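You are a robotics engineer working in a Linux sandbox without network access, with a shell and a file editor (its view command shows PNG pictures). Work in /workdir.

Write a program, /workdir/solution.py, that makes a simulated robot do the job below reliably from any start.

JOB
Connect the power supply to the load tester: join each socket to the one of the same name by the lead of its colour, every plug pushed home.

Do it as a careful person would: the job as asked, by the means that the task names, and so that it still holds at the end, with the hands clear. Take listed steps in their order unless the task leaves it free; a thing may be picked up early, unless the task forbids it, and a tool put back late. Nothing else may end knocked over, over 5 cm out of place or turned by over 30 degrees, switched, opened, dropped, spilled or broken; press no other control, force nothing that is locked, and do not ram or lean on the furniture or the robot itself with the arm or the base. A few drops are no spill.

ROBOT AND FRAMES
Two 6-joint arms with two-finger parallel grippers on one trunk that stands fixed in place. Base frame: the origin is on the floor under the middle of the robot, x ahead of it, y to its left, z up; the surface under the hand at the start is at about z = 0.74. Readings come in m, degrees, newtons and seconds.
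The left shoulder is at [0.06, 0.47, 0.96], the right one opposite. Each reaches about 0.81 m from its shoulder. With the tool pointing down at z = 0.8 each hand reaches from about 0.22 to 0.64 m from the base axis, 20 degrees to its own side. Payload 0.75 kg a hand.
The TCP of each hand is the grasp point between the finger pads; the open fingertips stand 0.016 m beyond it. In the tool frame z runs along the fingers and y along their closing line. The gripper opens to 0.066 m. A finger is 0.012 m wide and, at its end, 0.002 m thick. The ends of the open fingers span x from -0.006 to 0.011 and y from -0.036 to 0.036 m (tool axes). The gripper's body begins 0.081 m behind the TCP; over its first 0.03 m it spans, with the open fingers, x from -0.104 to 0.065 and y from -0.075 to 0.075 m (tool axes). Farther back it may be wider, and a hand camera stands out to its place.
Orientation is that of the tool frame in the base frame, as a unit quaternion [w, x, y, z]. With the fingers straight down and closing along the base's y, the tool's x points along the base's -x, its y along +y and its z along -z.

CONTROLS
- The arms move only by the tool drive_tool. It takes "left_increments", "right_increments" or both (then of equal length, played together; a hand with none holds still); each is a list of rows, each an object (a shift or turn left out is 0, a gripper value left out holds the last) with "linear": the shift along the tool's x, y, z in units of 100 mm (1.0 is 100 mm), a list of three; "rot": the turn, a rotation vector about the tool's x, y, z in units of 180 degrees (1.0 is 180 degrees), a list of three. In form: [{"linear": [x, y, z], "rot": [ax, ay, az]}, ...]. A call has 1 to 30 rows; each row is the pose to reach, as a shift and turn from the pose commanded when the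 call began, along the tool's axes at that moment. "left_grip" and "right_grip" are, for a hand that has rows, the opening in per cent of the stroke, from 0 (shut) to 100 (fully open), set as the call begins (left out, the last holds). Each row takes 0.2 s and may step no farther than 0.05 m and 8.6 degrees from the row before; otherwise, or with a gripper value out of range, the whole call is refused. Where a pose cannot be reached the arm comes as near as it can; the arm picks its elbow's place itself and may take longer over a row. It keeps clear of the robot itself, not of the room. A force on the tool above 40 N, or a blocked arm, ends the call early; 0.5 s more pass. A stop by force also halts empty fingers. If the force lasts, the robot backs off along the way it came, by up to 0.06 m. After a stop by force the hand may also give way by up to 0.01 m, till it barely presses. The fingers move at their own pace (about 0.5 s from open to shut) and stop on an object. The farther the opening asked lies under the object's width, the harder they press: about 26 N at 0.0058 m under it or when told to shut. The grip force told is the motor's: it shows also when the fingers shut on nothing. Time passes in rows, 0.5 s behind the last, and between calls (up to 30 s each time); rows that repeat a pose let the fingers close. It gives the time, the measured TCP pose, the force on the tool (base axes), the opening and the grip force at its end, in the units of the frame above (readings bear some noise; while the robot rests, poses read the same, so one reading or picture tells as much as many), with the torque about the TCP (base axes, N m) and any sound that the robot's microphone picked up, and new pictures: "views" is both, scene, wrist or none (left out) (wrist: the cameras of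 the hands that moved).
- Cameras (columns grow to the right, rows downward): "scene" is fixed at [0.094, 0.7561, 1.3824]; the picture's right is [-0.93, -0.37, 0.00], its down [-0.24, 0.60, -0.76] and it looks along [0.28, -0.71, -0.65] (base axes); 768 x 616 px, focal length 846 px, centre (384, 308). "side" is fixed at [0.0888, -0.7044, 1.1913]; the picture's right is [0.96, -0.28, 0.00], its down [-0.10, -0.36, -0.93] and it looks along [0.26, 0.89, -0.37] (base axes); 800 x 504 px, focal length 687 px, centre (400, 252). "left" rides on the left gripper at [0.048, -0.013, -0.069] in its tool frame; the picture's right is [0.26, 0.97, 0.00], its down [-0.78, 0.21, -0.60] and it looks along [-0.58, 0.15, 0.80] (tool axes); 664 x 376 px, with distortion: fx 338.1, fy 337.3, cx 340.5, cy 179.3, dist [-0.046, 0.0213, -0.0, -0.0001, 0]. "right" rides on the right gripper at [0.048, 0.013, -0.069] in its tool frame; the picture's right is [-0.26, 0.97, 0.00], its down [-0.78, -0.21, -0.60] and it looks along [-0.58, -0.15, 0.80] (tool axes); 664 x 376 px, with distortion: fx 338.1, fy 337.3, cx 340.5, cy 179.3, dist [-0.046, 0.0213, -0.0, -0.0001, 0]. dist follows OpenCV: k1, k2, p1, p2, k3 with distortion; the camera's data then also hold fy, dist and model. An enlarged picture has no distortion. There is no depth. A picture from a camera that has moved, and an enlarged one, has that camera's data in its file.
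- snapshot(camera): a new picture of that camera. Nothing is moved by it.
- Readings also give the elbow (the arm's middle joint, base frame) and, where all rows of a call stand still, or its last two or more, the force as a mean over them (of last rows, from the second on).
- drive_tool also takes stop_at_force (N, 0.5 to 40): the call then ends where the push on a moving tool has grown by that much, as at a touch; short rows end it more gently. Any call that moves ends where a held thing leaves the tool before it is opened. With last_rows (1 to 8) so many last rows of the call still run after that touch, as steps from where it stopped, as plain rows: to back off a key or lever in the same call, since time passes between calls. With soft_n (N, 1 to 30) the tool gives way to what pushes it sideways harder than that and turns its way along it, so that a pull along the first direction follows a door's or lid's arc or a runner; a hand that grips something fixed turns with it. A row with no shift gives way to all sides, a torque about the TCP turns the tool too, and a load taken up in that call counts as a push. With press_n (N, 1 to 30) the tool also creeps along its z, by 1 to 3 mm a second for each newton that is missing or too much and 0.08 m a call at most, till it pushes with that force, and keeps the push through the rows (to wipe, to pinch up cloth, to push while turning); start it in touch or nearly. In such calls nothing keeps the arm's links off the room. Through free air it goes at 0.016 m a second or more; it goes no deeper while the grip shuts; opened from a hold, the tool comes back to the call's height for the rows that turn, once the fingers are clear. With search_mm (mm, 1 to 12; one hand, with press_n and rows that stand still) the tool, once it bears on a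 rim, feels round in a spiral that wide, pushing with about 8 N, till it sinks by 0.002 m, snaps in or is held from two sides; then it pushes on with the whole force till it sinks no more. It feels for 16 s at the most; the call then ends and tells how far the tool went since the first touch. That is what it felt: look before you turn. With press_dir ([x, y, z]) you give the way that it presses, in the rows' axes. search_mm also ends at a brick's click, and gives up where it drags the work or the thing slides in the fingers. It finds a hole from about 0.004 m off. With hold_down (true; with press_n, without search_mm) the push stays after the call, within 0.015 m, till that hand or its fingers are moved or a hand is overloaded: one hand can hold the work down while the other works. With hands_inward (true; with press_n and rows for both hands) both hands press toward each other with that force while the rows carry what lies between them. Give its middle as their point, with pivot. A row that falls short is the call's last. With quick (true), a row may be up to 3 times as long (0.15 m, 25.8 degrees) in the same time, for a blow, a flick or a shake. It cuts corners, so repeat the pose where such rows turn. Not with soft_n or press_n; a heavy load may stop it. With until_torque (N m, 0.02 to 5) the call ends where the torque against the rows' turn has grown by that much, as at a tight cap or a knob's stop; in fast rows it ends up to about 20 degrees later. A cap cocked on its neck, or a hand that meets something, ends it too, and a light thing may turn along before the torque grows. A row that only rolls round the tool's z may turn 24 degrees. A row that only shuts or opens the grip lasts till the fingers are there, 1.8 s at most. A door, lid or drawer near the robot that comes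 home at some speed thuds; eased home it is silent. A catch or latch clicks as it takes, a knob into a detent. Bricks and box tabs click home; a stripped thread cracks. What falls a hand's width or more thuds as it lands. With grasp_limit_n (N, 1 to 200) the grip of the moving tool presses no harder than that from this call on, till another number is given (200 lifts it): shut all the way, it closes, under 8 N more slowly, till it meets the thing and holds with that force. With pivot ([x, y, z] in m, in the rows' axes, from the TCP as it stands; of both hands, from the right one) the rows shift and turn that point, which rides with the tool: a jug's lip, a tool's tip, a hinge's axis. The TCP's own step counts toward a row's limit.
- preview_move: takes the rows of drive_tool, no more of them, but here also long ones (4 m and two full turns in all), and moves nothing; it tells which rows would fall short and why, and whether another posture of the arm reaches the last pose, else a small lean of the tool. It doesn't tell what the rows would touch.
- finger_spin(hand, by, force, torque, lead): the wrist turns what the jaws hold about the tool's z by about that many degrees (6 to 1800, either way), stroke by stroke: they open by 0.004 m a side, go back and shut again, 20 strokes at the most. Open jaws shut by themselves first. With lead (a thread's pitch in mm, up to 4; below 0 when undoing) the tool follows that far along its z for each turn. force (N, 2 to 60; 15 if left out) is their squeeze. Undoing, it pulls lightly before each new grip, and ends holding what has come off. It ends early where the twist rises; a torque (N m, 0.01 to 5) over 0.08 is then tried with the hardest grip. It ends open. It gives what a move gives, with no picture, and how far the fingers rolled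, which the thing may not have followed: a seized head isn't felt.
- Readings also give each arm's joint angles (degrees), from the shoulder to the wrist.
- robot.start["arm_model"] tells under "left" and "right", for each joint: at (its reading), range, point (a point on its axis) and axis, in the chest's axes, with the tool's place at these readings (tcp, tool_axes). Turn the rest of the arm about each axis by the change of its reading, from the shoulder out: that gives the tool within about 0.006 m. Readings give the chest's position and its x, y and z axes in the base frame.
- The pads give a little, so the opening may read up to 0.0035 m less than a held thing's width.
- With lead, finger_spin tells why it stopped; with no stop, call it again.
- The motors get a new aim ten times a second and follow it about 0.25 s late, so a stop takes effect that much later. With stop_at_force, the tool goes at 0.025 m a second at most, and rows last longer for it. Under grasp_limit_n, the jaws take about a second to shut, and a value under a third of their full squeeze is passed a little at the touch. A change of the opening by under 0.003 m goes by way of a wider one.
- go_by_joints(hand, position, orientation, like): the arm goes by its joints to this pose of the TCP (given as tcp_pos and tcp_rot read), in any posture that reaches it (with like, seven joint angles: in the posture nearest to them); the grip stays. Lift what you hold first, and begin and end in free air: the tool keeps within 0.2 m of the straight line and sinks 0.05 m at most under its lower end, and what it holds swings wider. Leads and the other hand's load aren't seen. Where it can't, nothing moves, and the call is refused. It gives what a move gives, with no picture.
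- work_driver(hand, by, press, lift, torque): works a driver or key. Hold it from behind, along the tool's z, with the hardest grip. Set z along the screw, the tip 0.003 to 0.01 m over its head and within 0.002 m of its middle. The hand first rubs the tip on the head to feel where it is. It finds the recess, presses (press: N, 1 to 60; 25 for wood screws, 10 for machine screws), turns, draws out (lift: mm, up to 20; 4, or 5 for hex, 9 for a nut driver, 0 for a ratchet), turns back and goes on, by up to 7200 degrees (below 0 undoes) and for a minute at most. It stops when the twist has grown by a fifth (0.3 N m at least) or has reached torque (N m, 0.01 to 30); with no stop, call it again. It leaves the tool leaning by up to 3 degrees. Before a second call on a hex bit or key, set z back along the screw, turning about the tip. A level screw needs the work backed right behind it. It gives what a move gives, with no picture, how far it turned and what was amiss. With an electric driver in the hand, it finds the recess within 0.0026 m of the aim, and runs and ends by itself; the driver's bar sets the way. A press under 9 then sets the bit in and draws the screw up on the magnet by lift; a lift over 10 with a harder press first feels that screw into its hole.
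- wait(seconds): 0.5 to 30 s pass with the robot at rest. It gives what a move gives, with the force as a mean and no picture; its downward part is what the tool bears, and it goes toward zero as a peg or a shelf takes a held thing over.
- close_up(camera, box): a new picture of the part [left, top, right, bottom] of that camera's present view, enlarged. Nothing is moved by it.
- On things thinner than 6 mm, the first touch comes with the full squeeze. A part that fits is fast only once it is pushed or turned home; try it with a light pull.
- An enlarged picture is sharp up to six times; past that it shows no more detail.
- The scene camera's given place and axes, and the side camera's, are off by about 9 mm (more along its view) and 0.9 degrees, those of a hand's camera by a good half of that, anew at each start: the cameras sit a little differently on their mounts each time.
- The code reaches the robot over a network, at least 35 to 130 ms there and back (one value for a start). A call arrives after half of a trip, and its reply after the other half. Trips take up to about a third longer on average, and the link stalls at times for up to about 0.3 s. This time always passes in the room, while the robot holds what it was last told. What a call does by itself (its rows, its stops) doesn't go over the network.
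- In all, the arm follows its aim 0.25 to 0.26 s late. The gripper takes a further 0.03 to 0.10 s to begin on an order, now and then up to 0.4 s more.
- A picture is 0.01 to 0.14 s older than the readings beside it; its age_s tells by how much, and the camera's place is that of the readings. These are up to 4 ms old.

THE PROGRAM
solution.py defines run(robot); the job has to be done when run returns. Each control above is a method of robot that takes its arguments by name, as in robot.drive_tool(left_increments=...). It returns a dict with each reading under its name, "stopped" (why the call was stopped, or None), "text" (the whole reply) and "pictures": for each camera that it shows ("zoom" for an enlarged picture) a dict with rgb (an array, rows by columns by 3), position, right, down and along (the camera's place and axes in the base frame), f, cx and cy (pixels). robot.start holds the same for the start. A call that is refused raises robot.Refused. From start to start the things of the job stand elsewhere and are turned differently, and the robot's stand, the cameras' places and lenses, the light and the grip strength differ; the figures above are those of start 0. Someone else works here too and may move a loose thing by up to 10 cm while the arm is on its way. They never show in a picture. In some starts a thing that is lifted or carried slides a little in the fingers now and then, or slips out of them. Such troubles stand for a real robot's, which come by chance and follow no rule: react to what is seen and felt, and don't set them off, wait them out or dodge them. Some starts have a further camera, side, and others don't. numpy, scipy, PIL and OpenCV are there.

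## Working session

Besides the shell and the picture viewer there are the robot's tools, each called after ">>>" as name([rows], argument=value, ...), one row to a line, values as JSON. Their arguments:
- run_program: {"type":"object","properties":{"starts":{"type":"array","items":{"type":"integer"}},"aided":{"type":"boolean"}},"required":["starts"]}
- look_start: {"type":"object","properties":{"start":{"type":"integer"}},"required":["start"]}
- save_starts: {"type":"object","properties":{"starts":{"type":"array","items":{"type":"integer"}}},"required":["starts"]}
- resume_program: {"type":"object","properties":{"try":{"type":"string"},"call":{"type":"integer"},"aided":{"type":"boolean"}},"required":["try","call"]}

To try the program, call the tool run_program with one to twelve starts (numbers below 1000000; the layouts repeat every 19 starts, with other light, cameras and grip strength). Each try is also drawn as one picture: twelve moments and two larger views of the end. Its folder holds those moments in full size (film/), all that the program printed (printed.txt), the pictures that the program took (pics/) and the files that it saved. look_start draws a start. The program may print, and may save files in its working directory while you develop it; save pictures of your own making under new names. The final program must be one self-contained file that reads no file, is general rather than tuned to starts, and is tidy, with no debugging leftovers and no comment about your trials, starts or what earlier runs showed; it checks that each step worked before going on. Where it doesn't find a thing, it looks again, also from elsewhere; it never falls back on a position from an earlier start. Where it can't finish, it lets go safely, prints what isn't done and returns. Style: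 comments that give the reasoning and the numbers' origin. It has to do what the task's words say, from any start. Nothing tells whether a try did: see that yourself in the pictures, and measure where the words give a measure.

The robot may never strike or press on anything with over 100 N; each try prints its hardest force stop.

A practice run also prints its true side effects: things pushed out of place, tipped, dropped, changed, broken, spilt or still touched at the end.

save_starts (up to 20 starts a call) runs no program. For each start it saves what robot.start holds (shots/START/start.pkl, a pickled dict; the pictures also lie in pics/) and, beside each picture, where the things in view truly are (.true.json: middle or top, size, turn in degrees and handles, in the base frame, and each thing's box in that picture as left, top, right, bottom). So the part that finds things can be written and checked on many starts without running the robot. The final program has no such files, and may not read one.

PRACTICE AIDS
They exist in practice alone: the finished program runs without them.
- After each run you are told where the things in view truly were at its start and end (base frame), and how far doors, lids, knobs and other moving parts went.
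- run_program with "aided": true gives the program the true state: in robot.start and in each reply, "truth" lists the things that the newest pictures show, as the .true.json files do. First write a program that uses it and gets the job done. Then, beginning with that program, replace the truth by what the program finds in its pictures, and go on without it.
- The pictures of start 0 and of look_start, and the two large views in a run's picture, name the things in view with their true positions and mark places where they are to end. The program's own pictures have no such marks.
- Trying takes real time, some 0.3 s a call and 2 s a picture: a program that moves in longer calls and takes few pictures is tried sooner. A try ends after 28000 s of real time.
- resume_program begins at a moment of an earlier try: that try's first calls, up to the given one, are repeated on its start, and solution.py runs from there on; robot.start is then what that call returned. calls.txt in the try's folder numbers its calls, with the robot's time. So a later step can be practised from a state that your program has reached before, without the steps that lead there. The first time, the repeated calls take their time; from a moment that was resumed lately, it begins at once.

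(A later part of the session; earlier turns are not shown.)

```bash
cd /workdir; cat dev/mont.py; cat dev/f.sh; ls runs/034_start4018/pics/*.png | tail -14; echo; ls runs/034_start4020/pics/*.png | xargs -n1 basename | tr '\n' ' '; echo; cat runs/034_start4020/pics/$(ls runs/034_start4020/pics | grep json | sed -n 60p)
```

```text
import sys, cv2, numpy as np, glob
def mont(files, out, cols=2, flip=False, w=None):
    ims=[]
    for f in files:
        im=cv2.imread(f) if isinstance(f,str) else f
        if flip: im=np.ascontiguousarray(im[::-1,::-1])
        if w: im=cv2.resize(im,(w,int(im.shape[0]*w/im.shape[1])),interpolation=cv2.INTER_AREA)
        if isinstance(f,str): cv2.putText(im,f.split('/')[-1][:-4],(5,15),0,0.5,(255,0,255),1)
        ims.append(im)
    H=max(i.shape[0] for i in ims); W=max(i.shape[1] for i in ims)
    rows=(len(ims)+cols-1)//cols
    M=np.zeros((rows*H,cols*W,3),np.uint8)
    for k,i in enumerate(ims): M[k//cols*H:k//cols*H+i.shape[0],k%cols*W:k%cols*W+i.shape[1]]=i
    cv2.imwrite(out,M)
if __name__=='__main__':
    d=sys.argv[1]; cols=int(sys.argv[2]); flip='f' in sys.argv[3]
    w=''.join(c for c in sys.argv[3] if c.isdigit())
    fs=[]
    for a in sys.argv[4:]: fs+=sorted(glob.glob(f'{d}/pics/{a}*.png'))
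    mont(fs,'v/m.jpg',cols,flip,int(w) if w else None)
f () 
{ 
    awk -v a=$2 -v b=$3 '/^#/{k=substr($1,2)+0} k>=a&&k<=b' runs/$1/log.txt | grep -vE "^(  plug|LEAD|#[0-9]+ t=[0-9.None]+ (drive|snaps|go_by)( \[[^]]*\])?( taken: )?$)" | sed 's/array//g; s/  */ /g' | cut -c1-200
}
runs/034_start4018/pics/281_left.png
runs/034_start4018/pics/281_right.png
runs/034_start4018/pics/282_left.png
runs/034_start4018/pics/282_right.png
runs/034_start4018/pics/283_left.png
runs/034_start4018/pics/283_right.png
runs/034_start4018/pics/293_left.png
runs/034_start4018/pics/294_left.png
runs/034_start4018/pics/305_right.png
runs/034_start4018/pics/306_right.png
runs/034_start4018/pics/317_left.png
runs/034_start4018/pics/317_right.png
runs/034_start4018/pics/318_left.png
runs/034_start4018/pics/318_right.png

000_left.png 000_right.png 000_scene.png 000_side.png 003_left.png 003_right.png 004_left.png 004_right.png 006_left.png 006_right.png 007_left.png 007_right.png 009_left.png 009_right.png 010_left.png 010_right.png 013_left.png 013_right.png 016_left.png 016_right.png 018_left.png 018_right.png 022_left.png 024_right.png 025_left.png 025_right.png 027_left.png 027_right.png 028_left.png 028_right.png 029_left.png 029_right.png 031_left.png 031_right.png 046_left.png 046_right.png 048_left.png 048_right.png 049_left.png 049_right.png 050_left.png 050_right.png 052_left.png 052_right.png 068_left.png 068_right.png 070_left.png 070_right.png 071_left.png 071_right.png 072_left.png 072_right.png 074_left.png 074_right.png 087_left.png 087_right.png 089_left.png 089_right.png 090_left.png 090_right.png 091_left.png 091_right.png 093_left.png 093_right.png 110_left.png 110_right.png 112_left.png 112_right.png 113_left.png 113_right.png 114_left.png 114_right.png 116_left.png 116_right.png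 129_left.png 130_left.png 142_right.png 143_right.png 156_left.png 156_right.png 157_left.png 157_right.png 159_left.png 159_right.png 160_left.png 160_right.png 161_left.png 161_right.png 169_left.png 169_right.png 170_left.png 170_right.png 171_left.png 171_right.png 172_left.png 172_right.png 174_left.png 174_right.png 176_left.png 176_right.png 177_left.png 177_right.png 178_left.png 178_right.png 179_left.png 179_right.png 181_left.png 181_right.png 194_left.png 194_right.png 196_left.png 196_right.png 197_left.png 197_right.png 198_left.png 198_right.png 199_left.png 199_right.png 205_left.png 205_right.png 206_left.png 206_right.png 207_left.png 207_right.png 208_left.png 208_right.png 210_left.png 210_right.png 219_left.png 219_right.png 220_left.png 220_right.png 221_left.png 221_right.png 222_left.png 222_right.png 224_left.png 224_right.png 238_left.png 238_right.png 239_left.png 239_right.png 241_left.png 241_right.png 242_left.png 242_right.png 243_left.png 243_right.png 255_left.png 256_left.png 266_right.png 267_right.png 279_left.png 279_right.png 280_left.png 280_right.png 281_left.png 281_right.png 282_left.png 282_right.png 283_left.png 283_right.png 284_left.png 284_right.png 286_left.png 286_right.png 298_left.png 299_left.png 311_right.png 312_right.png 323_left.png 323_right.png 324_left.png 324_right.png 325_left.png 325_right.png 326_left.png 326_right.png 328_left.png 328_right.png 336_left.png 337_left.png 354_left.png 354_right.png 355_left.png 355_right.png 356_left.png 356_right.png 358_left.png 359_left.png 371_left.png 372_left.png 383_left.png 383_right.png 384_left.png 384_right.png 385_left.png 385_right.png 386_left.png 386_right.png 388_left.png 388_right.png 389_left.png 389_right.png 390_left.png 390_right.png 400_left.png 401_left.png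 412_right.png 413_right.png 424_left.png 424_right.png 425_left.png 425_right.png 
{"position": [0.1609, -0.1272, 1.0165], "right": [-0.0728, 0.9967, -0.0355], "down": [0.8126, 0.0799, 0.5773], "along": [0.5783, 0.0132, -0.8158], "f": 338.1, "cx": 340.5, "cy": 179.3, "fy": 337.3, "dist": [-0.046, 0.0213, -0.0, -0.0001, 0], "model": "radial", "age_s": 0.031}
```

```bash
cd /workdir; grep -v '# dev$' dev/p8.py
```

```text
# ---------------------------------------------------------------- the job

CARRY = 0.06              # the height for moving a lead over the others: its middle sags by up to 4 cm
SLACK = 8 * MM            # by which a carried lead's plugs are kept closer than its length
LOW, TAUT = 0.02, 3 * MM  # the same two for a lead that runs under a loop: a lying plug is 13 mm high
SEATED = 1.9 * MM         # a level plug that is home measures up to 1.5 mm out, one before its latch 4 mm
STEPS = 40                # five leads, a few laid aside and a few handed over take a dozen; the rest is for setbacks
# A picture that makes no sense can break a fit. That is a setback like any other: no hand may be left loaded.
TROUBLES = (Setback, ArithmeticError, LookupError, TypeError, ValueError, np.linalg.LinAlgError, cv2.error)


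class Job:
    """Looks, plans and does one step at a time. A setback only leads to the next look."""

    def __init__(self, robot):
        self.rig = Rig(robot)
        self.arms, self.bench = self.rig.arms, Bench(self.rig.arms)
        self.eyes = Eyes(self.rig, self.bench)
        self.hands = Hands(self.rig, self.bench, self.eyes)
        self.planner = None
        self.lead, self.others, self.loops = None, (), ()  # the lead in hand, all the rest, and those plugged in
        self.doubted = set()                 # plugs whose pushing was cut short, or that may have come out
        self.hidden = set()                  # plugs that didn't show in their sockets at the last look
        self.proud = {}                      # how far the plugs stand out that may not be home
        self.pushes = collections.Counter()  # how often each of them has been pushed again

    def step(self):
        """Do the next thing. Tells whether the job is done."""
        bench = self.bench
        if not self.planner:
            self.eyes.calibrate()
            self.planner = Planner(self.arms, bench)
        self.loops = tuple(self.planner.loops[colour] for colour in COLOURS if not bench.open_ends(colour))
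        if 'pop' in self.rig.heard:
            self.rig.heard.remove('pop')
            self.doubted |= bench.plugged
        if self.doubted:
            self.verify(self.doubted)
            return False
        if len(self.loops) == len(COLOURS):
            return self.verify(set(bench.plugged))
        pile = self.eyes.survey()
        step = self.planner.next_step(pile, self.loops)
        if not step:
            raise Setback('a lead is nowhere to be seen')
        self.lead, spot = next(lead for lead in pile if lead.colour == step[0]), step[1]
        untwisting = self.planner.untwisting(self.lead, self.eyes.twists, pile + self.loops)
        if untwisting:
            _, self.lead, spot, option = untwisting
        self.others = tuple(lead for lead in pile if lead is not self.lead) + self.loops
        # The plugs that this lead is about to bar the fingers from have their last chance now.
        barred = {(colour, 0) for colour in AFTER[self.lead.colour]}
        if spot:
            self.shift(spot, [option] if untwisting else self.planner.shift_holds(self.lead, self.others, spot))
        elif not barred or self.verify(barred):
            self.connect()
        return False

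    def take(self, options):
        """Take the lead by these options and lift it just clear of the others. Gives the
        loops that it has still to be drawn out from under."""
        holds = [Hold(*option[1:]) for option in options]
        if max(option[0] for option in options) >= HOPELESS:
            # Better to go back to a hold that has failed than to have none.
            self.planner.misses = [miss for miss in self.planner.misses if miss[0] != self.lead.colour]
            raise Setback(f'there is no way to take hold of the {self.lead.colour} lead')
        # Noted as misses beforehand, since any step from here on may fail.
        self.planner.misses += [(hold.colour, hold.T[:3, 3]) for hold in holds]
        self.hands.take(holds)
        self.hands.carry(lifted(self.hands.plugs(), LOW, TAUT), pace=8)
        del self.planner.misses[-len(holds):]
        above = self.eyes.pile[self.eyes.pile.index(self.lead):]
        self.eyes.lifted = [lead for lead in above if len(lead.crossings(self.lead))]
        if len(self.lead.ends) == 1 or any(hold.station.ringed(loop) for hold in holds for loop in self.loops):
            return []
        return [loop for loop in self.loops if len(self.lead.crossings(loop))]

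    def draw_out(self, loops):
        """Draw the lead towards the robot, low and taut, till it is out from under these loops.
        Lifted sooner, it would lever their plugs askew in the sockets."""
        # 2 cm past the loops, or as far as the deck leaves room for the gripper's rail.
        x = max(min(loop.cable[:, 0].min() for loop in loops) - 0.02, DECK_X + 0.085)
        plugs = self.hands.plugs()
        there = straight(x, np.mean([T[1, 3] for T in plugs]), LYING + LOW, TAUT)
        if len(self.hands.holds) == 1:
            there = [shifted(T, (x - T[0, 3], 0, 0)) for T in plugs]
        self.hands.carry(there, pace=10)

    def lift(self, height):
        """The held plugs' poses, raised to this height."""
        return [shifted(T, max(height - T[2, 3], 0) * UP) for T in lifted(self.hands.plugs(), 0, SLACK - TAUT)]

    def shift(self, spot, options):
        """Lay the lead in another place, by one end or both."""
        self.planner.shifts[self.lead.colour] += 1
        loops = self.take(options)
        if any(len(spot.crossings(loop)) for loop in loops):
            self.hands.carry(lifted(spot.plugs, LOW, TAUT), pace=10)
        else:
            if loops:
                self.draw_out(loops)
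            self.hands.carry(self.lift(LYING + CARRY), pace=12)
            self.hands.carry(lifted(spot.plugs, CARRY, SLACK))
        self.hands.lay_down(spot)

    def present(self, landing):
        """Bring the held plugs, high over the loops, before their sockets; or one over its landing.
        They come down 35 mm before the panels, so that a nose that is off can't catch on a box."""
        colour, over, there = self.lead.colour, [], []
        for end in (0, 1):
            laid = self.planner.handed_over(self.lead, end)
            T = landing.plugs[end] if laid else self.bench.home(colour, end, 0.035)
            over.append(shifted(T, (TABLE + OVER - T[2, 3]) * UP))
            there.append(shifted(T, CARRY * UP) if laid else self.bench.home(colour, end, 0.022))
        self.hands.carry(self.lift(TABLE + OVER), pace=12)
        self.hands.carry(over)
        self.hands.carry(there, pace=15)

    def connect(self):
        """Take the loose ends and plug them in, one after the other. Where the tester's socket is
        too far for the right arm, that lays its end down within the left arm's reach."""
        options, (_, landing) = self.planner.plug_holds(self.lead, self.others)
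        loops = self.take(options)
        if loops:
            self.draw_out(loops)
        self.present(landing)
        for hold in self.hands.holds:
            if not self.planner.handed_over(self.lead, hold.end):
                self.plug_in(hold)
        if landing:
            self.hands.lay_down(landing)

    def plug_in(self, hold):
        self.doubted = {(hold.colour, hold.end)}
        self.hands.plug_in(hold)
        self.doubted = set()

    def verify(self, plugs):
        """Look at these plugs' sockets, and tell whether there was nothing to mend. A plug that sits
        there but hasn't snapped or stands out is pushed again; so is one that droops, which looks
        the same from above. One that did snap but doesn't show may only be hidden: it counts as out
        once its socket is seen empty, or it is seen on the table."""
        bench, (gaps, empty) = self.bench, self.eyes.inspect(plugs)
        self.hidden = plugs & bench.plugged - set(gaps) - empty
        views = self.eyes.overview(0) if self.hidden else []
        out = empty & bench.plugged
        out |= {plug for plug in self.hidden if any(self.eyes.plugs_in(view, plug[0]) for view in views)}
        self.proud = {plug: gap for plug, gap in gaps.items() if gap > SEATED or plug not in bench.plugged}
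        bench.plugged, self.doubted = bench.plugged - out | set(gaps), set()
        again = [plug for plug in self.proud if self.pushes[plug] < 2]  # what two pushes don't mend is reported
        for plug in again:
            self.reseat(*plug)
        return not (out or again)

    def reseat(self, colour, end):
        """Take a plug where it stands out of its socket, if the fingers fit there, and push it home."""
        bench, plug = self.bench, (colour, end)
        self.pushes[plug] += 1
        plugs = [bench.home(colour, k) @ pose((-self.proud[plug] * (k == end), 0, 0)) for k in (0, 1)]
        others = [loop for loop in self.planner.loops.values()
                  if loop.colour != colour and (loop.colour, end) in bench.plugged]
        cost, *way = self.planner.firm_hold(Lead(colour, plugs), end, others)
        hold = Hold(*way)
        if cost < 2.5:  # at that cost a finger would come down on another plug
            # Plugs that are home are masked in the pictures, and this one has to show.
            bench.plugged.remove(plug)
            try:
                self.hands.take([hold])
            finally:
                bench.plugged.add(plug)
            # Behind its latch it only needs setting straight.
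            self.hands.push_home(hold, 13 if self.proud[plug] < 3 * MM else 23)

    def refuge(self):
        """The nearest good place to lay down the lead in hand. A way of 12 cm counts as much as a shift."""
        planner, colour = self.planner, self.lead.colour
        ends = self.bench.open_ends(colour)
        spots = planner.spots(colour, ends) + [self.lead] * (ends == self.lead.ends)
        return min(spots, key=lambda spot: planner.uneven(spot, self.others) + sum(
            cramp(hold.arm, self.bench, hold.carrying(spot.plugs[hold.end]), hold.opening)
            + 8 * norm(hold.plug[:3, 3] - spot.plugs[hold.end][:3, 3]) for hold in self.hands.holds))

    def unload(self):
        """Put down what the hands still hold."""
        hands = self.hands
        for hold in hands.holds:
            # A plug that has slid may still hang in the fingers by its boot or cable.
            hold.station = copy.copy(hold.station)
            hold.station.width = hold.arm.opening
        # A hand can just open if it is empty, or its plug is all but on the table or latched.
        loose = [hold for hold in hands.holds if hold.arm.opening < 1.5 * MM or hold.plug[2, 3] < LYING + 15 * MM
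                 or (hold.colour, hold.end) in self.bench.plugged]
        if loose:
            hands.let_go(loose)
        if not hands.holds:
            return
        spot, plugs = self.refuge(), hands.plugs()
        if any(norm((hold.plug - spot.plugs[hold.end])[:2, 3]) > 0.02 for hold in hands.holds):
            # Straight back first, in case a nose is in its socket.
            back = [T @ pose((-0.02 * (T[0, 0] > 0.8), 0, 0)) for T in plugs]
            hands.carry(back, pace=4, touching=True)
            up = [shifted(T, max(LYING + CARRY - T[2, 3], 0) * UP) for T in back]
            hands.carry(up, lifted(spot.plugs, CARRY, SLACK))
        hands.lay_down(spot)

    def recover(self):
        """Get the hands free. The robot may report a slip a move late, hence the repeats.
        In the last resort a plug is lowered where it is."""
        for _ in range(3):
            try:
                return self.unload()
            except TROUBLES as trouble:
                print(f'While letting go: {trouble}.')
        for hold in self.hands.holds:
            down = shifted(hold.arm.tool, (LYING + 0.01 - hold.plug[2, 3]) * UP)
            with contextlib.suppress(*TROUBLES):
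                self.rig.drive({hold.arm: down}, 8, touching=True)
            with contextlib.suppress(*TROUBLES):
                self.hands.let_go([hold])

    def finish(self):
        """Take the hands clear, and say how things stand."""
        with contextlib.suppress(*TROUBLES):
            self.rig.travel({arm: self.bench.aside(arm) if self.planner else arm.raised(arm.tool) for arm in self.arms})
        missing = [f'{colour} at the {box}' for colour in COLOURS for end, box in enumerate(BOXES)
                   if (colour, end) not in self.bench.plugged - set(self.proud) - self.hidden]
        print('Not seen to be home: ' + ', '.join(missing) if missing else 'All ten plugs are home.')


def run(robot):
    job = Job(robot)
    for _ in range(STEPS):
        try:
            if job.step():
                break
        except TROUBLES as trouble:
            print(f'Setback: {trouble}.')
            job.recover()
    job.finish()
```

```bash
cd /workdir; python3 dev/mont.py runs/034_start4018 2 f 317 318; cp v/m.jpg v/a.jpg; python3 dev/mont.py runs/034_start4020 4 f440 161_ 169_ 194_ 199_ 205_ 210_ 219_ 224_; cp v/m.jpg v/b.jpg; sed -n 140,205p runs/034_start4020/calls.txt | tr '\n' ';'
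```

```text
140 334.4 s go_by_joints;141 340.9 s drive_tool;142 342.7 s drive_tool;143 344.8 s drive_tool;144 356.9 s drive_tool;145 358.7 s drive_tool;146 360.4 s drive_tool;147 366.9 s drive_tool;148 368.7 s drive_tool;149 370.8 s drive_tool;150 382.5 s drive_tool;151 384.0 s drive_tool;152 385.2 s drive_tool;153 386.2 s drive_tool;154 387.8 s drive_tool;155 389.2 s drive_tool;156 390.6 s drive_tool;157 392.2 s drive_tool;158 394.4 s drive_tool;159 396.2 s drive_tool;160 397.8 s drive_tool;161 400.0 s drive_tool;162 401.4 s drive_tool;163 402.6 s drive_tool;164 407.9 s drive_tool;165 409.8 s drive_tool;166 411.8 s drive_tool;167 422.0 s drive_tool;168 424.1 s drive_tool;169 426.9 s drive_tool;170 428.2 s drive_tool;171 429.6 s drive_tool;172 431.2 s drive_tool;173 437.5 s drive_tool;174 439.3 s drive_tool;175 441.4 s drive_tool;176 454.0 s drive_tool;177 456.1 s drive_tool;178 457.7 s drive_tool;179 458.9 s drive_tool;180 460.1 s drive_tool;181 462.1 s drive_tool;182 463.8 s drive_tool;183 465.4 s drive_tool;184 466.2 s go_by_joints;185 467.0 s go_by_joints;186 473.3 s drive_tool;187 475.1 s drive_tool;188 477.1 s drive_tool;189 489.9 s drive_tool;190 491.4 s drive_tool;191 492.4 s drive_tool;192 493.6 s drive_tool;193 494.6 s drive_tool;194 496.0 s drive_tool;195 497.4 s drive_tool;196 498.8 s drive_tool;197 500.4 s drive_tool;198 501.6 s drive_tool;199 503.2 s drive_tool;200 504.8 s drive_tool;201 507.0 s drive_tool;202 508.4 s drive_tool;203 509.6 s drive_tool;204 515.5 s drive_tool;205 517.4 s drive_tool;
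```

View /workdir/v/a.jpg

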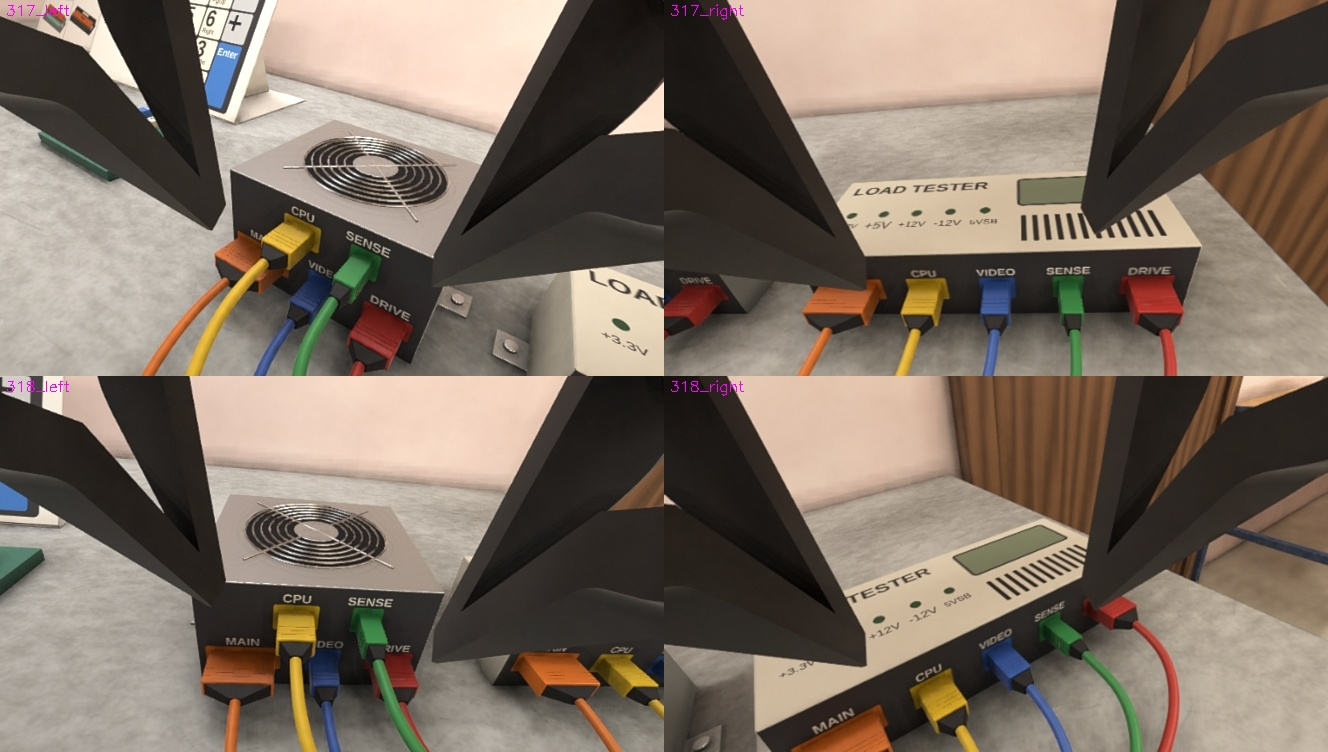

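View /workdir/v/b.jpg

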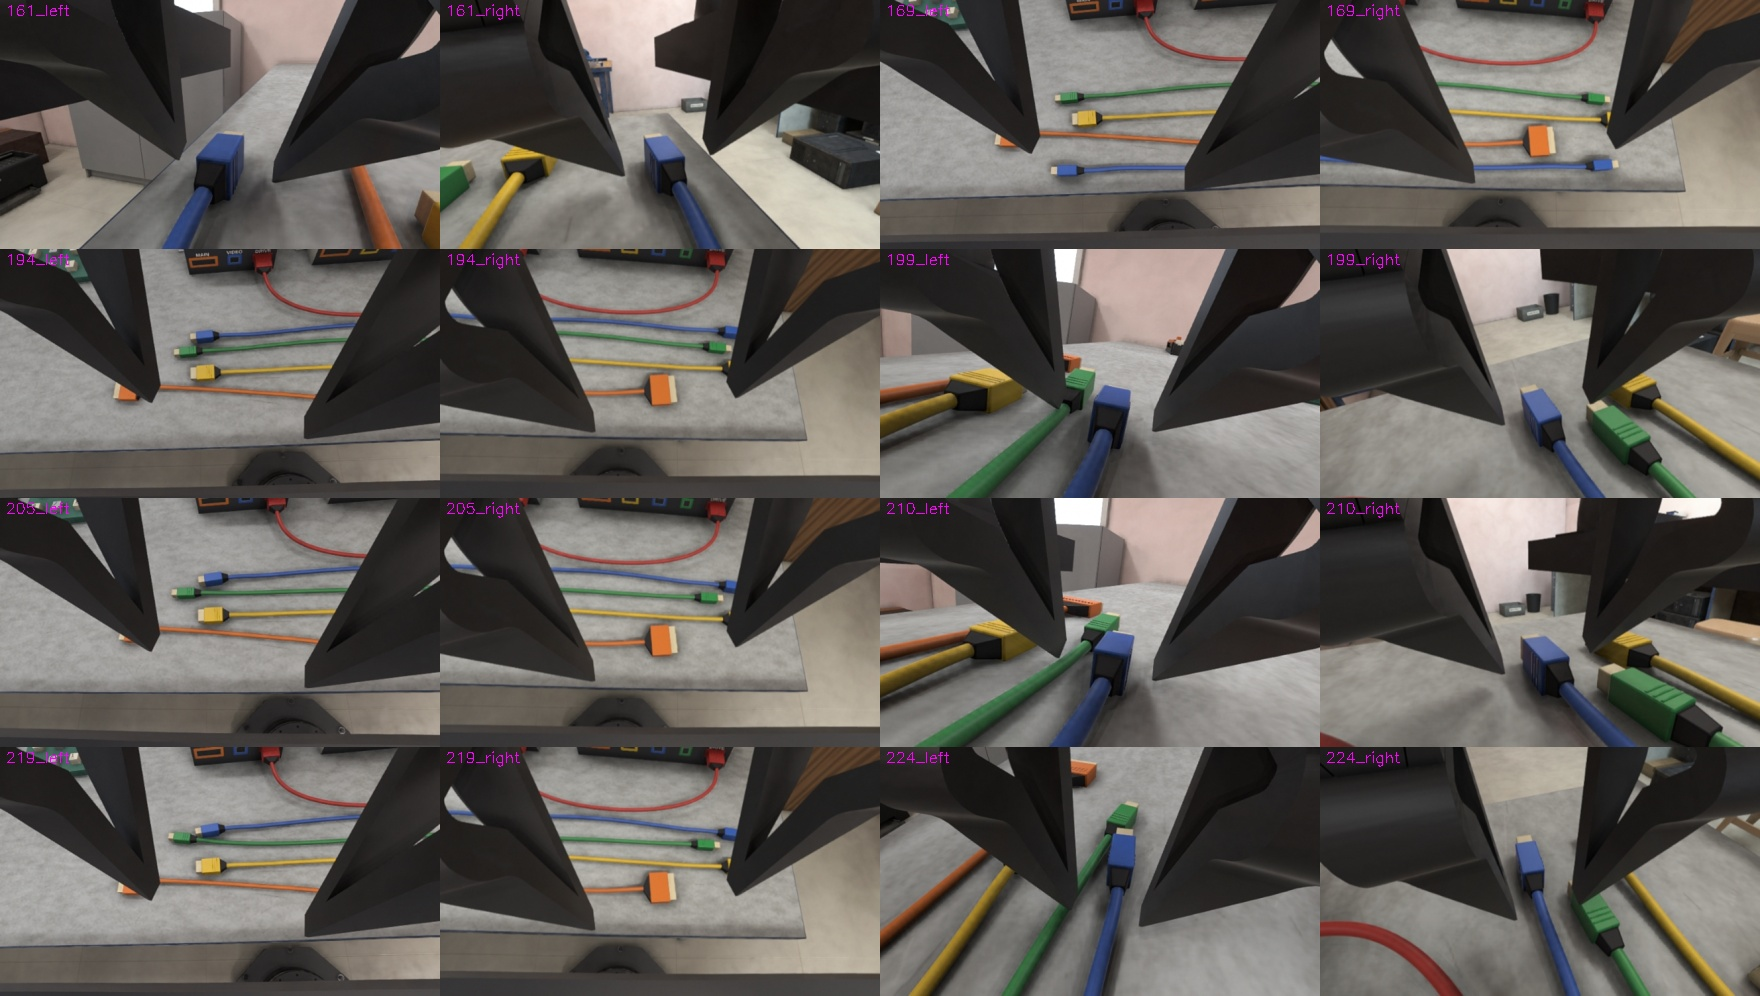

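```bash
cd /workdir; cp solution.py dev_025/final_run034.py; cat dev/p7.py
```

```text
# ---------------------------------------------------------------- looking

class Eyes:
    """What the hands' cameras find out. The fixed cameras are too far off to be of use."""

    def __init__(self, rig, bench):
        self.rig, self.bench, self.arms = rig, bench, rig.arms
        self.pile, self.lifted = (), ()  # the Leads as last seen, and those of them that have been lifted since
        self.twists = []                 # the twists among them

    def look_at(self, targets, R, distance, opening=STROKE):
        """Take a picture of each arm's target, with the tool turned as R has it for that arm.
        The target shows just beyond the fingertips. What is out of reach is left out."""
        goals = {}
        for arm, target in targets.items():
            eye = arm.mount[:3, 3]
            sight = eye + unit(np.array([9, 0, 25]) * MM - eye) * distance
            goals[arm] = arm.nearest(pose(target - R[arm] @ sight, R[arm]))
        goals = {arm: T for arm, T in goals.items() if arm.margin(T) > -0.5 * DEG}
        idle = {arm: self.bench.aside(arm) for arm in self.arms if len(self.bench.boxes) == 2}
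        views = self.rig.travel({**idle, **goals}, dict.fromkeys(goals, opening), look=goals) if goals else {}
        return list(views.values())

    def face(self, aside, yaw, lean, roll, distance):
        """Each arm looks at its own side's panel, with the tool turned by these degrees."""
        targets = {arm: place(self.bench.boxes[box], (0, aside, 0.035)) for arm, box in zip(self.arms, BOXES)}
        R = turned(yaw * DEG, 0, roll * DEG) @ tool_axes(lean * DEG)
        return self.look_at(targets, dict.fromkeys(targets, R), distance)

    def calibrate(self):
        """Find the boxes, and learn the arms' errors by seeing them from several sides."""
        rig, bench = self.rig, self.bench
        for arm in self.arms:
            rig.sync(arm)
        first = rig.rest(self.arms, 3, dict.fromkeys(self.arms, STROKE), look=self.arms)
        for arm in self.arms:
            bench.fit_fingers(arm, [first[arm]])
        views, bench.sightings = [], []

        def search(new):
            for view in new:
                views.append(view)
                bench.search(view)

        # Sweep along the far half of what the arms reach, till both boxes have shown.
        for aside in (0, 0.09, -0.09, 0.18, -0.18):
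            targets = {arm: (0.49, y + aside, TABLE + 0.03) for arm, y in zip(self.arms, (0.2, -0.07))}
            search(self.look_at(targets, dict.fromkeys(targets, tool_axes(28 * DEG)), 0.28))
            if len(bench.boxes) == 2:
                break
        else:
            raise Setback('the supply and the tester are not both in sight')
        # The wrists' errors can only be told apart if the pictures differ in yaw, lean and roll.
        for stance in ((0, 0, 15, 0, 0.22), (0.06, 30, 24, 0, 0.26), (0, 28, 22, 8, 0.22), (0, 25, 36, -10, 0.19),
                       (0, -5, 30, 0, 0.19), (0, -25, 36, 10, 0.21), (-0.06, -28, 20, -8, 0.25)):
            search(self.face(*stance))
        # Seeing the other arm's box too ties the two arms' frames together. The right arm has the farther to go.
        for arm, box, inner, yaw, distance in ((self.arms[0], 'tester', 0.045, -20, 0.26),
                                               (self.arms[1], 'supply', -0.015, 42, 0.3)):
            R = turned(yaw * DEG) @ tool_axes(35 * DEG)
            search(self.look_at({arm: place(bench.boxes[box], (0, inner, 0.035))}, {arm: R}, distance))
        for arm in self.arms:
            bench.fit_fingers(arm, [first[arm]] + [view for view in views if view.arm is arm])
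        bench.adjust()
        print('sightings', collections.Counter((arm.hand, box) for arm, _, box, _ in bench.sightings), file=LOG)  # dev
        # With the errors roughly known, panels that were only partly in view count as well.
        bench.sightings = []
        for view, box in itertools.product(views, BOXES):
            bench.sight(view, box)
        bench.adjust()
        print('sightings', collections.Counter((arm.hand, box) for arm, _, box, _ in bench.sightings), np.sort(bench.misfits)[-4:], file=LOG)  # dev
        print('boxes', *(np.r_[T[:3, 3] / MM, heading(T) / DEG] for T in bench.boxes.values()), file=LOG)  # dev

    def screen(self, view, margin=1.0):
        """Mask the fingers, the boxes and the plugs that are home. Gives the camera's pose."""
        camera = view.arm.camera(view)
        view.screens = view.fingers(margin) + self.bench.cases(camera) + self.bench.seated(camera, 1.5 * margin)
        return camera

    def plugs_in(self, view, colour, near=None, height=0.0):
        """The loose plugs in a view that lie this high over the table, as (worth, pose); with `near`,
        only those about that pose."""
        camera, found = self.screen(view), []
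        # A plug in its socket hides its pale nose, which makes up a quarter of its likeness.
        least = 0.55 if near is None or near[0, 3] < self.bench.wall - NOSE else 0.35

        def wanted(point):
            """Before the robot and within its reach; with `near`, within a plug's length of that.
            Only the loops, which stand 15 cm out from the panels, can keep a plug off the table."""
            first = self.bench.wall - 0.17 if height else 0.1
            return first < point[0] < 0.7 and (near is None or norm(point - near[:3, 3]) < 0.04)

        for fit in find_plugs(view, camera, colour, TABLE + height, wanted, near):
            whole = len(Plug(colour).edges(inverse(fit.T)[:3, 3]).points)
            print('  plug', view.arm.hand, colour, (camera @ fit.T)[:3, 3] / MM, round(fit.likeness, 2), fit.found, fit.expected, whole, file=LOG)  # dev
            # Crossing cables can pass for a plug in one of these respects, but not in all three.
            if fit.likeness > least and fit.share > 0.5 and fit.found > 0.4 * whole:
                T = camera @ fit.T
                if near is None and not height:
                    # From afar a tilt is mostly a shadow's doing. The looks before a grasp will tell.
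                    T = pose((*T[:2, 3], LYING), turned(heading(T)))
                found.append((fit.likeness + fit.found / whole - norm(fit.T[:3, 3]), T))
        return found

    def overview(self, aside):
        """Three pictures a hand. Between them they leave nothing hidden behind the fingers."""
        views, sides = [], dict(zip(self.arms, (1, -1)))
        for depth, apart, lean, yaw, opening in ((0.28, 0.16, -18, -15, STROKE), (0.24, 0.24, -18, 0, STROKE),
                                                 (0.24, 0.2, 0, -15, 0)):
            x, y = self.bench.wall - depth, self.bench.middle + aside
            targets = {arm: (x, y + side * apart, TABLE) for arm, side in sides.items()}
            R = {arm: turned(side * yaw * DEG) @ tool_axes(lean * DEG) for arm, side in sides.items()}
            views += self.look_at(targets, R, 0.31, opening)
        return views

    def survey(self):
        """Look the table over. Gives the leads that aren't fully plugged in, from the bottom up."""
        bench, views = self.bench, []
        sighted = {colour: [] for colour in COLOURS if bench.open_ends(colour)}

        def search(new):
            views.extend(new)
            for view, colour in itertools.product(new, sighted):
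                sighted[colour] += self.plugs_in(view, colour)

        def loose(colour):
            """The clearest plugs that one cable can join. Bent to its tightest, it holds them 8 cm apart."""
            plugs = [bench.home(colour, end) for end in (0, 1) if (colour, end) in bench.plugged]
            for _, T in sorted(sighted[colour], key=lambda item: -item[0]):
                if len(plugs) < 2 and all(0.08 < norm(T[:3, 3] - other[:3, 3]) < CABLE + 0.07 for other in plugs):
                    plugs.append(T)
            return plugs

        def pile():
            for view in views:
                self.screen(view, 2.0)
            chart = Chart(views, (0.14, bench.middle - 0.45), (0.46, 0.9))
            self.chart = chart  # dev
            leads = {colour: chart.lead(colour, loose(colour)[::-1], bench.open_ends(colour))
                     for colour in filter(loose, sighted)}
            # The lead that was lifted has come to lie on the rest, but for those that rode along on it.
            order = sorted((lead for lead in self.pile if lead.colour in leads), key=lambda lead: (
                lead not in self.lifted and lead.strayed(leads[lead.colour]), lead in self.lifted))
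            self.twists = chart.twists(leads.values())
            return chart.piled(leads.values(), [lead.colour for lead in order])

        for aside in (0, 0.08, -0.08):
            search(self.overview(aside))
            if all(map(loose, sighted)):
                break
        leads = pile()
        unseen = [(self.arms[end], lead.plugs[end]) for lead in leads for end in (0, 1) if not lead.found[end]]
        for arm, T in unseen:
            search(self.look_at({arm: T[:3, 3]}, {arm: tool_axes(-12 * DEG)}, 0.22))
        # A plug that was dropped may have come to rest on the loops, or on the tester's plugs, 35 mm high.
        missing = [colour for colour in sighted if bench.plugged and len(loose(colour)) < 2]
        for view, colour, height in itertools.product(views, missing, (12 * MM, 24 * MM, 36 * MM)):
            sighted[colour] += self.plugs_in(view, colour, height=height)
        self.pile, self.lifted = pile() if unseen or missing else leads, ()
        return self.pile

    def refit(self, view, hold):
        """Move a Hold to where its plug or cable shows now. Tells whether it does show."""
        before = hold.T  # dev
        if hold.station.on_plug:
            found = self.plugs_in(view, hold.colour, hold.T)
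            if found:
                hold.T = max(found, key=lambda item: item[0])[1] @ inverse(hold.station.plug)
            print('refit', view.arm.hand, len(found), step_to(before, hold.T) / U, file=LOG)  # dev
            return bool(found)
        along, across = np.arange(-24, 25, 2) * MM, np.arange(-25, 25.1, 0.5) * MM
        grid = np.stack(np.meshgrid(along, across, [1.5 * RADIUS], indexing='ij'), -1)[:, :, 0]
        there = inverse(self.screen(view)) @ hold.T
        X, eye = place(there, grid), inverse(there)[:3, 3]
        tint = colour_scores(sample(view.rgb, view.project(X)))[..., COLOURS.index(hold.colour)] * view.shows(X)
        # Seen from aside, the cable covers a wider strip of the table.
        whole = np.abs(tint.sum(1) * 0.5 * MM * eye[2] / norm(eye[1:]) - 2.2 * RADIUS) < RADIUS
        shows = whole.sum() >= 8  # a third of the stretch is enough for a line
        if shows:
            slope, offset = np.polyfit(along[whole], tint[whole] @ across / tint[whole].sum(1), 1)
            hold.T = hold.T @ pose((0, offset, 0), turned(np.arctan(slope)))
        print('refit cable', view.arm.hand, whole.sum(), np.median(tint.sum(1)) / 2, step_to(before, hold.T) / U, file=LOG)  # dev
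        return shows

    def see_grip(self, view, hold):
        """Measure how a held plug sits. It can only slide, tip and wedge between the fingers; if it
        isn't where it was, it has done so, and the search is widened."""
        arm, plug = view.arm, Plug(hold.colour)
        view.screens, prior, best = view.fingers(0.0), inverse(arm.mount) @ hold.grip, None
        for wide in (1, 3):
            spread = spread_of((2 * wide, 0.3, 1.5 * wide), (0.7 * wide, 3 * wide, 0.7))
            fit = fit_edges(view, plug, prior, prior, spread, (8, 5, 3, 1.5, 0.8, 0.5)[-3 - wide:])
            best = fit if best is None or fit.found > 1.2 * best.found else best
            if best.share > 0.7:
                break
        print('held', arm.hand, best.found, best.expected, step_to(prior, best.T) / U, 'tip', place(inverse(arm.mount @ best.T), TIP) / MM, 'lean', round(np.arctan2(*(arm.mount @ best.T)[[2, 0], 0] * (1, -1)) / DEG, 1), file=LOG)  # dev
        SHOWN.append((view, [best]))  # dev
        if best.share > 0.45:
            hold.grip = arm.mount @ best.T
        view.screens = view.fingers(1.0) + [(part, inverse(best.T), 0.6) for part in plug.parts]

    def see_socket(self, view, hold):
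        """The held plug's socket, as this picture shows it beside that plug."""
        self.see_grip(view, hold)
        view.screens += self.bench.seated(view.arm.camera(view), 1.2)
        box = list(BOXES)[hold.end]
        panel = self.bench.sight(view, box)
        fit = self.bench.fit  # dev
        print('socket', fit.found, fit.expected, step_to(self.bench.boxes[box], panel) / U, file=LOG)  # dev
        SHOWN[-1][1].append(fit)  # dev
        return panel @ pose(socket_at(box, hold.colour))

    def see_gap(self, view, camera, plug):
        """How far a plug stands out of its socket, as (gap, edge points found); None if it isn't
        there. Its edges can't be told from the frame's next to the panel, so those are masked.
        A plug has play to turn about its nose, and its cable draws it towards the other box."""
        bench, (colour, end) = self.bench, plug
        view.screens = view.fingers(1.0) + bench.cases(camera, 2.5) + bench.seated(camera, 1.0, bench.plugged - {plug})
        home, lever = inverse(camera) @ bench.home(*plug), pose((NOSE, 0, 0))
        about_nose = carried(inverse(lever))
        spread = about_nose @ spread_of((3, 0.6, 0.3), (0.5, 0.5, 4)) @ about_nose.T
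        # Home, askew, and stopped by the latch.
        guesses = [home @ lever @ pose((-out * MM, 0, 0), turned((1 - 2 * end) * yaw * DEG)) @ inverse(lever)
                   for out, yaw in ((0, 0), (2, 9), (6, 0))]
        fit = max((fit_edges(view, Plug(colour), T, T, spread, (4, 2, 1.2, 0.7)) for T in guesses),
                  key=lambda fit: fit.found)
        # An empty frame has edges of that colour too, but doesn't fill the plug's top with it.
        top = place(fit.T, np.array(list(itertools.product((-10, -6, -2), (-3, 0, 3), [6]))) * MM)
        tint = colour_scores(sample(view.rgb, view.project(top)[None]))[0, :, COLOURS.index(colour)] * view.shows(top)
        SHOWN[-1][1].append(fit)  # dev
        print('inspect', plug, fit.found, fit.expected, round(float(tint.mean()), 2), step_to(home, fit.T) / U, file=LOG)  # dev
        if 'REPLAY' in globals(): SEEN.append((plug, fit.found, fit.share, tint.mean(), inverse(home) @ fit.T))  # dev
        if fit.share > 0.45 and fit.found > 20 and tint.mean() > 0.75:
            # The rounded rear edge makes a plug look 0.8 mm longer. Askew, it stands on one corner.
            off = inverse(home) @ fit.T
            return max(-off[0, 3] - 0.8 * MM, WIDTH[colour] / 2 * MM * abs(off[1, 0])), fit.found
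        return None

    def see_mouth(self, view, camera, plug):
        """Whether that plug's socket shows empty. A plug would cover its mouth with its colour, and so
        would a cable that is in the way. The points lie 2 mm inside the smallest mouth."""
        bench = self.bench
        view.screens = view.fingers(1.0) + bench.seated(camera, 1.0, bench.plugged - {plug})
        points = np.array(list(itertools.product([HOME / MM], (-2, 0, 2), (-1, 1)))) * MM
        mouth = place(inverse(camera) @ bench.home(*plug), points)
        tints = colour_scores(sample(view.rgb, view.project(mouth)[None]))[..., :DARK]
        if 'REPLAY' in globals(): MOUTHS.append((plug, view.shows(mouth).all(), tints.max(), tints.max(-1).mean()))  # dev
        return view.shows(mouth).all() and tints.max() < 0.3

    def inspect(self, plugs):
        """How far each of these plugs stands out of its socket, and those whose sockets show empty
        from two sides. One that shows there from none of four sides has no gap."""
        bench, seen, empty = self.bench, collections.defaultdict(list), collections.Counter()

        def study(view, end):
            camera, box = view.arm.camera(view), list(BOXES)[end]
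            view.screens = view.fingers(1.0) + bench.seated(camera, 1.2, bench.plugged | plugs)
            # The gap is measured from the panel as this same picture shows it.
            camera = bench.boxes[box] @ inverse(bench.sight(view, box)) @ camera
            SHOWN.append((view, [bench.fit]))  # dev
            for plug in sorted(plug for plug in plugs if plug[1] == end):
                sighting = self.see_gap(view, camera, plug)
                if sighting:
                    seen[plug].append(sighting)
                empty[plug] += self.see_mouth(view, camera, plug)

        for yaw in (18, -18):
            for view in self.face(0, yaw, 22, 0, 0.23):
                study(view, self.arms.index(view.arm))
        # A finger may hide a plug in both of those pictures. Then the nearer arm looks straight at it.
        for plug, yaw in itertools.product(sorted(plugs), (10, -10)):
            target = bench.home(*plug)[:3, 3]
            arm = min(self.arms, key=lambda arm: norm(arm.chain.shoulder - target))
            if plug not in seen:
                for view in self.look_at({arm: target}, {arm: turned(yaw * DEG) @ tool_axes(22 * DEG)}, 0.2):
                    study(view, plug[1])
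        gaps = {plug: np.average([gap for gap, _ in found], weights=[points for _, points in found])
                for plug, found in seen.items()}
        return gaps, {plug for plug in plugs if empty[plug] >= 2 and plug not in gaps}


# ---------------------------------------------------------------- handling

# A held plug meets its socket best when aimed 2 mm high and 0.4 mm to the arm's own side, as the
# wrist gives way at the touch. The socket's chamfer takes about 1.5 mm; after a miss the aim
# goes round by that much.
AIMS = np.array([(0, 0), (0, 1), (1, 0.5), (-1, 0.5), (0, -1.2), (1.5, 1.5), (-1.5, -0.5)]) + (0.4, 2.0)
# Sideways pushes, in N, that rock a plug past the edges it catches on.
ROCKING = 2.5 * np.array([(1, 0), (1, 1), (-1, 1), (-1, -1), (1, -1), (0, 0)])


class Hands:
    """Taking up, carrying, laying down and plugging in."""

    def __init__(self, rig, bench, eyes):
        self.rig, self.bench, self.eyes = rig, bench, eyes

    @property
    def holds(self):
        return [arm.hold for arm in self.rig.arms if arm.hold]

    def check(self):
        """Each hand has to read the width of what it holds, less what the pads give."""
        for hold in self.holds:
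            if not -4.5 * MM < hold.arm.opening - hold.station.width < 1.5 * MM:
                raise Setback(f'the {hold.arm.hand} hand has no proper hold on the {hold.colour} lead')

    def take(self, holds):
        """Grasp a lead. Two looks on the way down make up for the arms' errors, and show
        whether it has been moved meanwhile."""
        rig, arms = self.rig, [hold.arm for hold in holds]

        def backed(distance):
            return {hold.arm: hold.backed(distance) for hold in holds}

        def widest(hold):
            """Wide fingers hide less of the plug, but there isn't always room for them."""
            return next((opening for opening in hold.opening + np.array([14, 7]) * MM
                         if cramp(hold.arm, self.bench, hold.backed(0.018), opening) < HOPELESS), hold.opening)

        # 45 mm back the fingertips clear any heap of leads, 15 to 18 mm back a plug that lies flat.
        wide = {hold.arm: widest(hold) for hold in holds}
        views = rig.travel({**{arm: self.bench.aside(arm) for arm in rig.arms}, **backed(0.045)}, wide, look=arms)
        far = [self.eyes.refit(views[hold.arm], hold) for hold in holds]
        views = rig.drive(backed(0.018), 12, 1, look=arms)
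        near = [self.eyes.refit(views[hold.arm], hold) for hold in holds]
        if not np.logical_or(far, near).all():
            raise Setback(f'the {holds[0].colour} lead is not where it was')
        rig.drive(backed(0.015), 6, 1, {hold.arm: hold.opening for hold in holds})
        rig.settle(backed(0.015), 1.5)
        on_plugs = {hold.arm: hold.backed(0) for hold in holds if hold.station.on_plug}
        rig.drive(backed(0), 5, 1, touching=len(on_plugs) < len(holds))
        rig.settle(on_plugs, 1.2)
        for hold in holds:
            print('down', hold.arm.hand, step_to(hold.backed(0), hold.arm.tool) / U, place(hold.arm.tool, TIP) / MM, hold.arm.force, file=LOG)  # dev
            hold.arm.hold = hold
        rig.rest(arms, 3, dict.fromkeys(arms, 0))
        for hold in holds:
            # The fingers centre the plug and turn it their way; the rest is as it lay.
            step = step_to(hold.grip, inverse(hold.arm.tool) @ hold.T @ hold.station.plug)
            hold.grip = stepped(hold.grip, step * (1, 0, 1, 0, 1, 0))
            print('shut', hold.arm.hand, round(hold.arm.opening / MM, 1), step / U, file=LOG)  # dev
        self.check()

    def carry(self, *legs, pace=20, touching=False, look=()):
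        """Take the held plugs through the legs, each a pose for either end of the lead."""
        routes = {hold.arm: [hold.carrying(leg[hold.end]) for leg in legs] for hold in self.holds}
        views = self.rig.drive(routes, pace, 1, look=look, touching=touching)
        self.check()
        return views

    def plugs(self):
        """Where the held plugs are; an end that isn't held is given the other's pose."""
        return [self.holds[0].plug, self.holds[-1].plug]

    def let_go(self, holds, room=0.0):
        """Open, and draw the fingers back the way they came."""
        arms = [hold.arm for hold in holds]
        self.rig.rest(arms, 3, {hold.arm: max(hold.opening, hold.arm.opening + 5 * MM) + room for hold in holds})
        for arm in arms:
            arm.hold = None
        self.rig.drive({arm: arm.tool @ pose((0, 0, -0.045)) for arm in arms}, 12)

    def lay_down(self, spot):
        """Lower the lead, from above that spot, and let go."""
        self.carry(lifted(spot.plugs, 0.012, 4 * MM), pace=12, touching=True)
        self.carry(lifted(spot.plugs, 0, 2 * MM), pace=4, touching=True)
        self.let_go(self.holds, 4 * MM)

    def plug_in(self, hold):
        """Steer a plug by sight to just before its socket, then push till its latch snaps."""
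        rig, arm, mating = self.rig, hold.arm, Mating(self, hold)
        home = self.bench.home(hold.colour, hold.end)
        for y, z in AIMS * (1 - 2 * rig.arms.index(arm), 1):
            # Gaps in mm. Nearer than 8, the plug hides its socket's frame.
            for gap in (18, 8):
                views = rig.drive({arm: mating.at(-gap, y, z)}, 5, 1, look=[arm])
                mating.socket = self.eyes.see_socket(views[arm], hold)
                print('nose', mating.nose, file=LOG)  # dev
                self.check()
                if cramp(arm, self.bench, hold.carrying(home), hold.station.width) >= HOPELESS:
                    raise Setback(f'the {hold.colour} plug has slid in the fingers')
            for gap in (4.5, 1.8):
                rig.drive({arm: mating.at(-gap, y, z)}, 2, 1)
            print('try', hold.colour, hold.end, y, z, mating.nose, file=LOG)  # dev
            if mating.press(y, z):
                print('HOME', hold.colour, hold.end, arm.hand, y, z, mating.nose, file=LOG)  # dev
                return self.let_go([hold])
            mating.push([mating.nose - (back, 0, 0) for back in (1, 2.5, 4)], [(-1, 0, 0)] * 3)
            rig.drive({arm: mating.at(-14, y, z)}, 4, touching=True)
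        raise Setback(f'the {hold.colour} plug does not go in')

    def push_home(self, hold, most):
        """Push on a plug that already sits in its socket, with `most` N at the most."""
        mating = Mating(self, hold)
        mating.press(*mating.nose[1:], mating.nose[0], most)
        self.let_go([hold])


class Mating:
    """A held plug at its socket. Points are those of its nose, in mm from the socket's mouth."""

    def __init__(self, hands, hold):
        self.hands, self.hold, self.rig = hands, hold, hands.rig
        self.socket = hands.bench.home(hold.colour, hold.end) @ pose((HOME, 0, 0))

    @property
    def nose(self):
        return place(inverse(self.socket) @ self.hold.plug, (NOSE, 0, 0)) / MM

    def at(self, *point):
        """The tool's pose that has the nose at this point."""
        return self.hold.carrying(self.socket @ pose(np.array(point) * MM - (NOSE, 0, 0)))

    @property
    def latched(self):
        return 'snap' in self.rig.heard

    def push(self, points, forces):
        """One row for each point, with the fingertips pushing by these forces, in N."""
        arm, pushes = self.hold.arm, np.array(forces, float) @ self.socket[:3, :3].T
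        try:
            self.rig.send({arm: arm.commands([self.at(*point) for point in points], pushes)})
        finally:
            # The robot may call itself blocked at the very snap; that plug is not to be drawn back.
            if self.latched:
                self.hands.bench.plugged.add((self.hold.colour, self.hold.end))
        print('push', np.array(forces[-1]), self.nose, arm.force, self.latched, file=LOG)  # dev
        self.hands.check()

    def press(self, y, z, depth=0.0, most=27):
        """Touch, and push harder step by step as long as the plug goes in. Tells whether its latch
        snapped. The nose reads below 0.3 mm on the rim and 4 mm where the latch begins. The push
        sets out gently, in case it is on the rim, and stays well under the robot's own stop at 40 N."""
        force = 7
        self.rig.heard.discard('snap')
        self.push([(depth + x, y, z) for x in (-0.5, 0, 0.3, 0.5, 0.5)],
                  [(share * force, 0, 0) for share in (0, 0.2, 0.6, 1, 1)])
        depths = [self.nose[0]]
        while not self.latched and force < most:
            force += 2
            ahead = self.nose + (1.2 if depths[-1] < 1 else 2.5, 0, 0)
            self.push([ahead] * len(ROCKING), [(force, *way) for way in ROCKING])
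            depths.append(self.nose[0])
            # Still on the rim, or jammed short of the latch for two pushes: more force won't help.
            if depths[-1] < 0.3 or len(depths) > 3 and depths[-1] < min(4, depths[-3] + 0.3):
                break
        if self.latched:
            # The snap relieves the arm, so push once more, up to the stop.
            force += 3
            self.push([self.nose + (1, 0, 0)] * 3, [(force, 0, 0)] * 3)
        # Ease off: the sprung arm would jump once it is free.
        self.push([self.nose] * 5, [(force * share, 0, 0) for share in (0.7, 0.4, 0.2, 0, 0)])
        return self.latched
```

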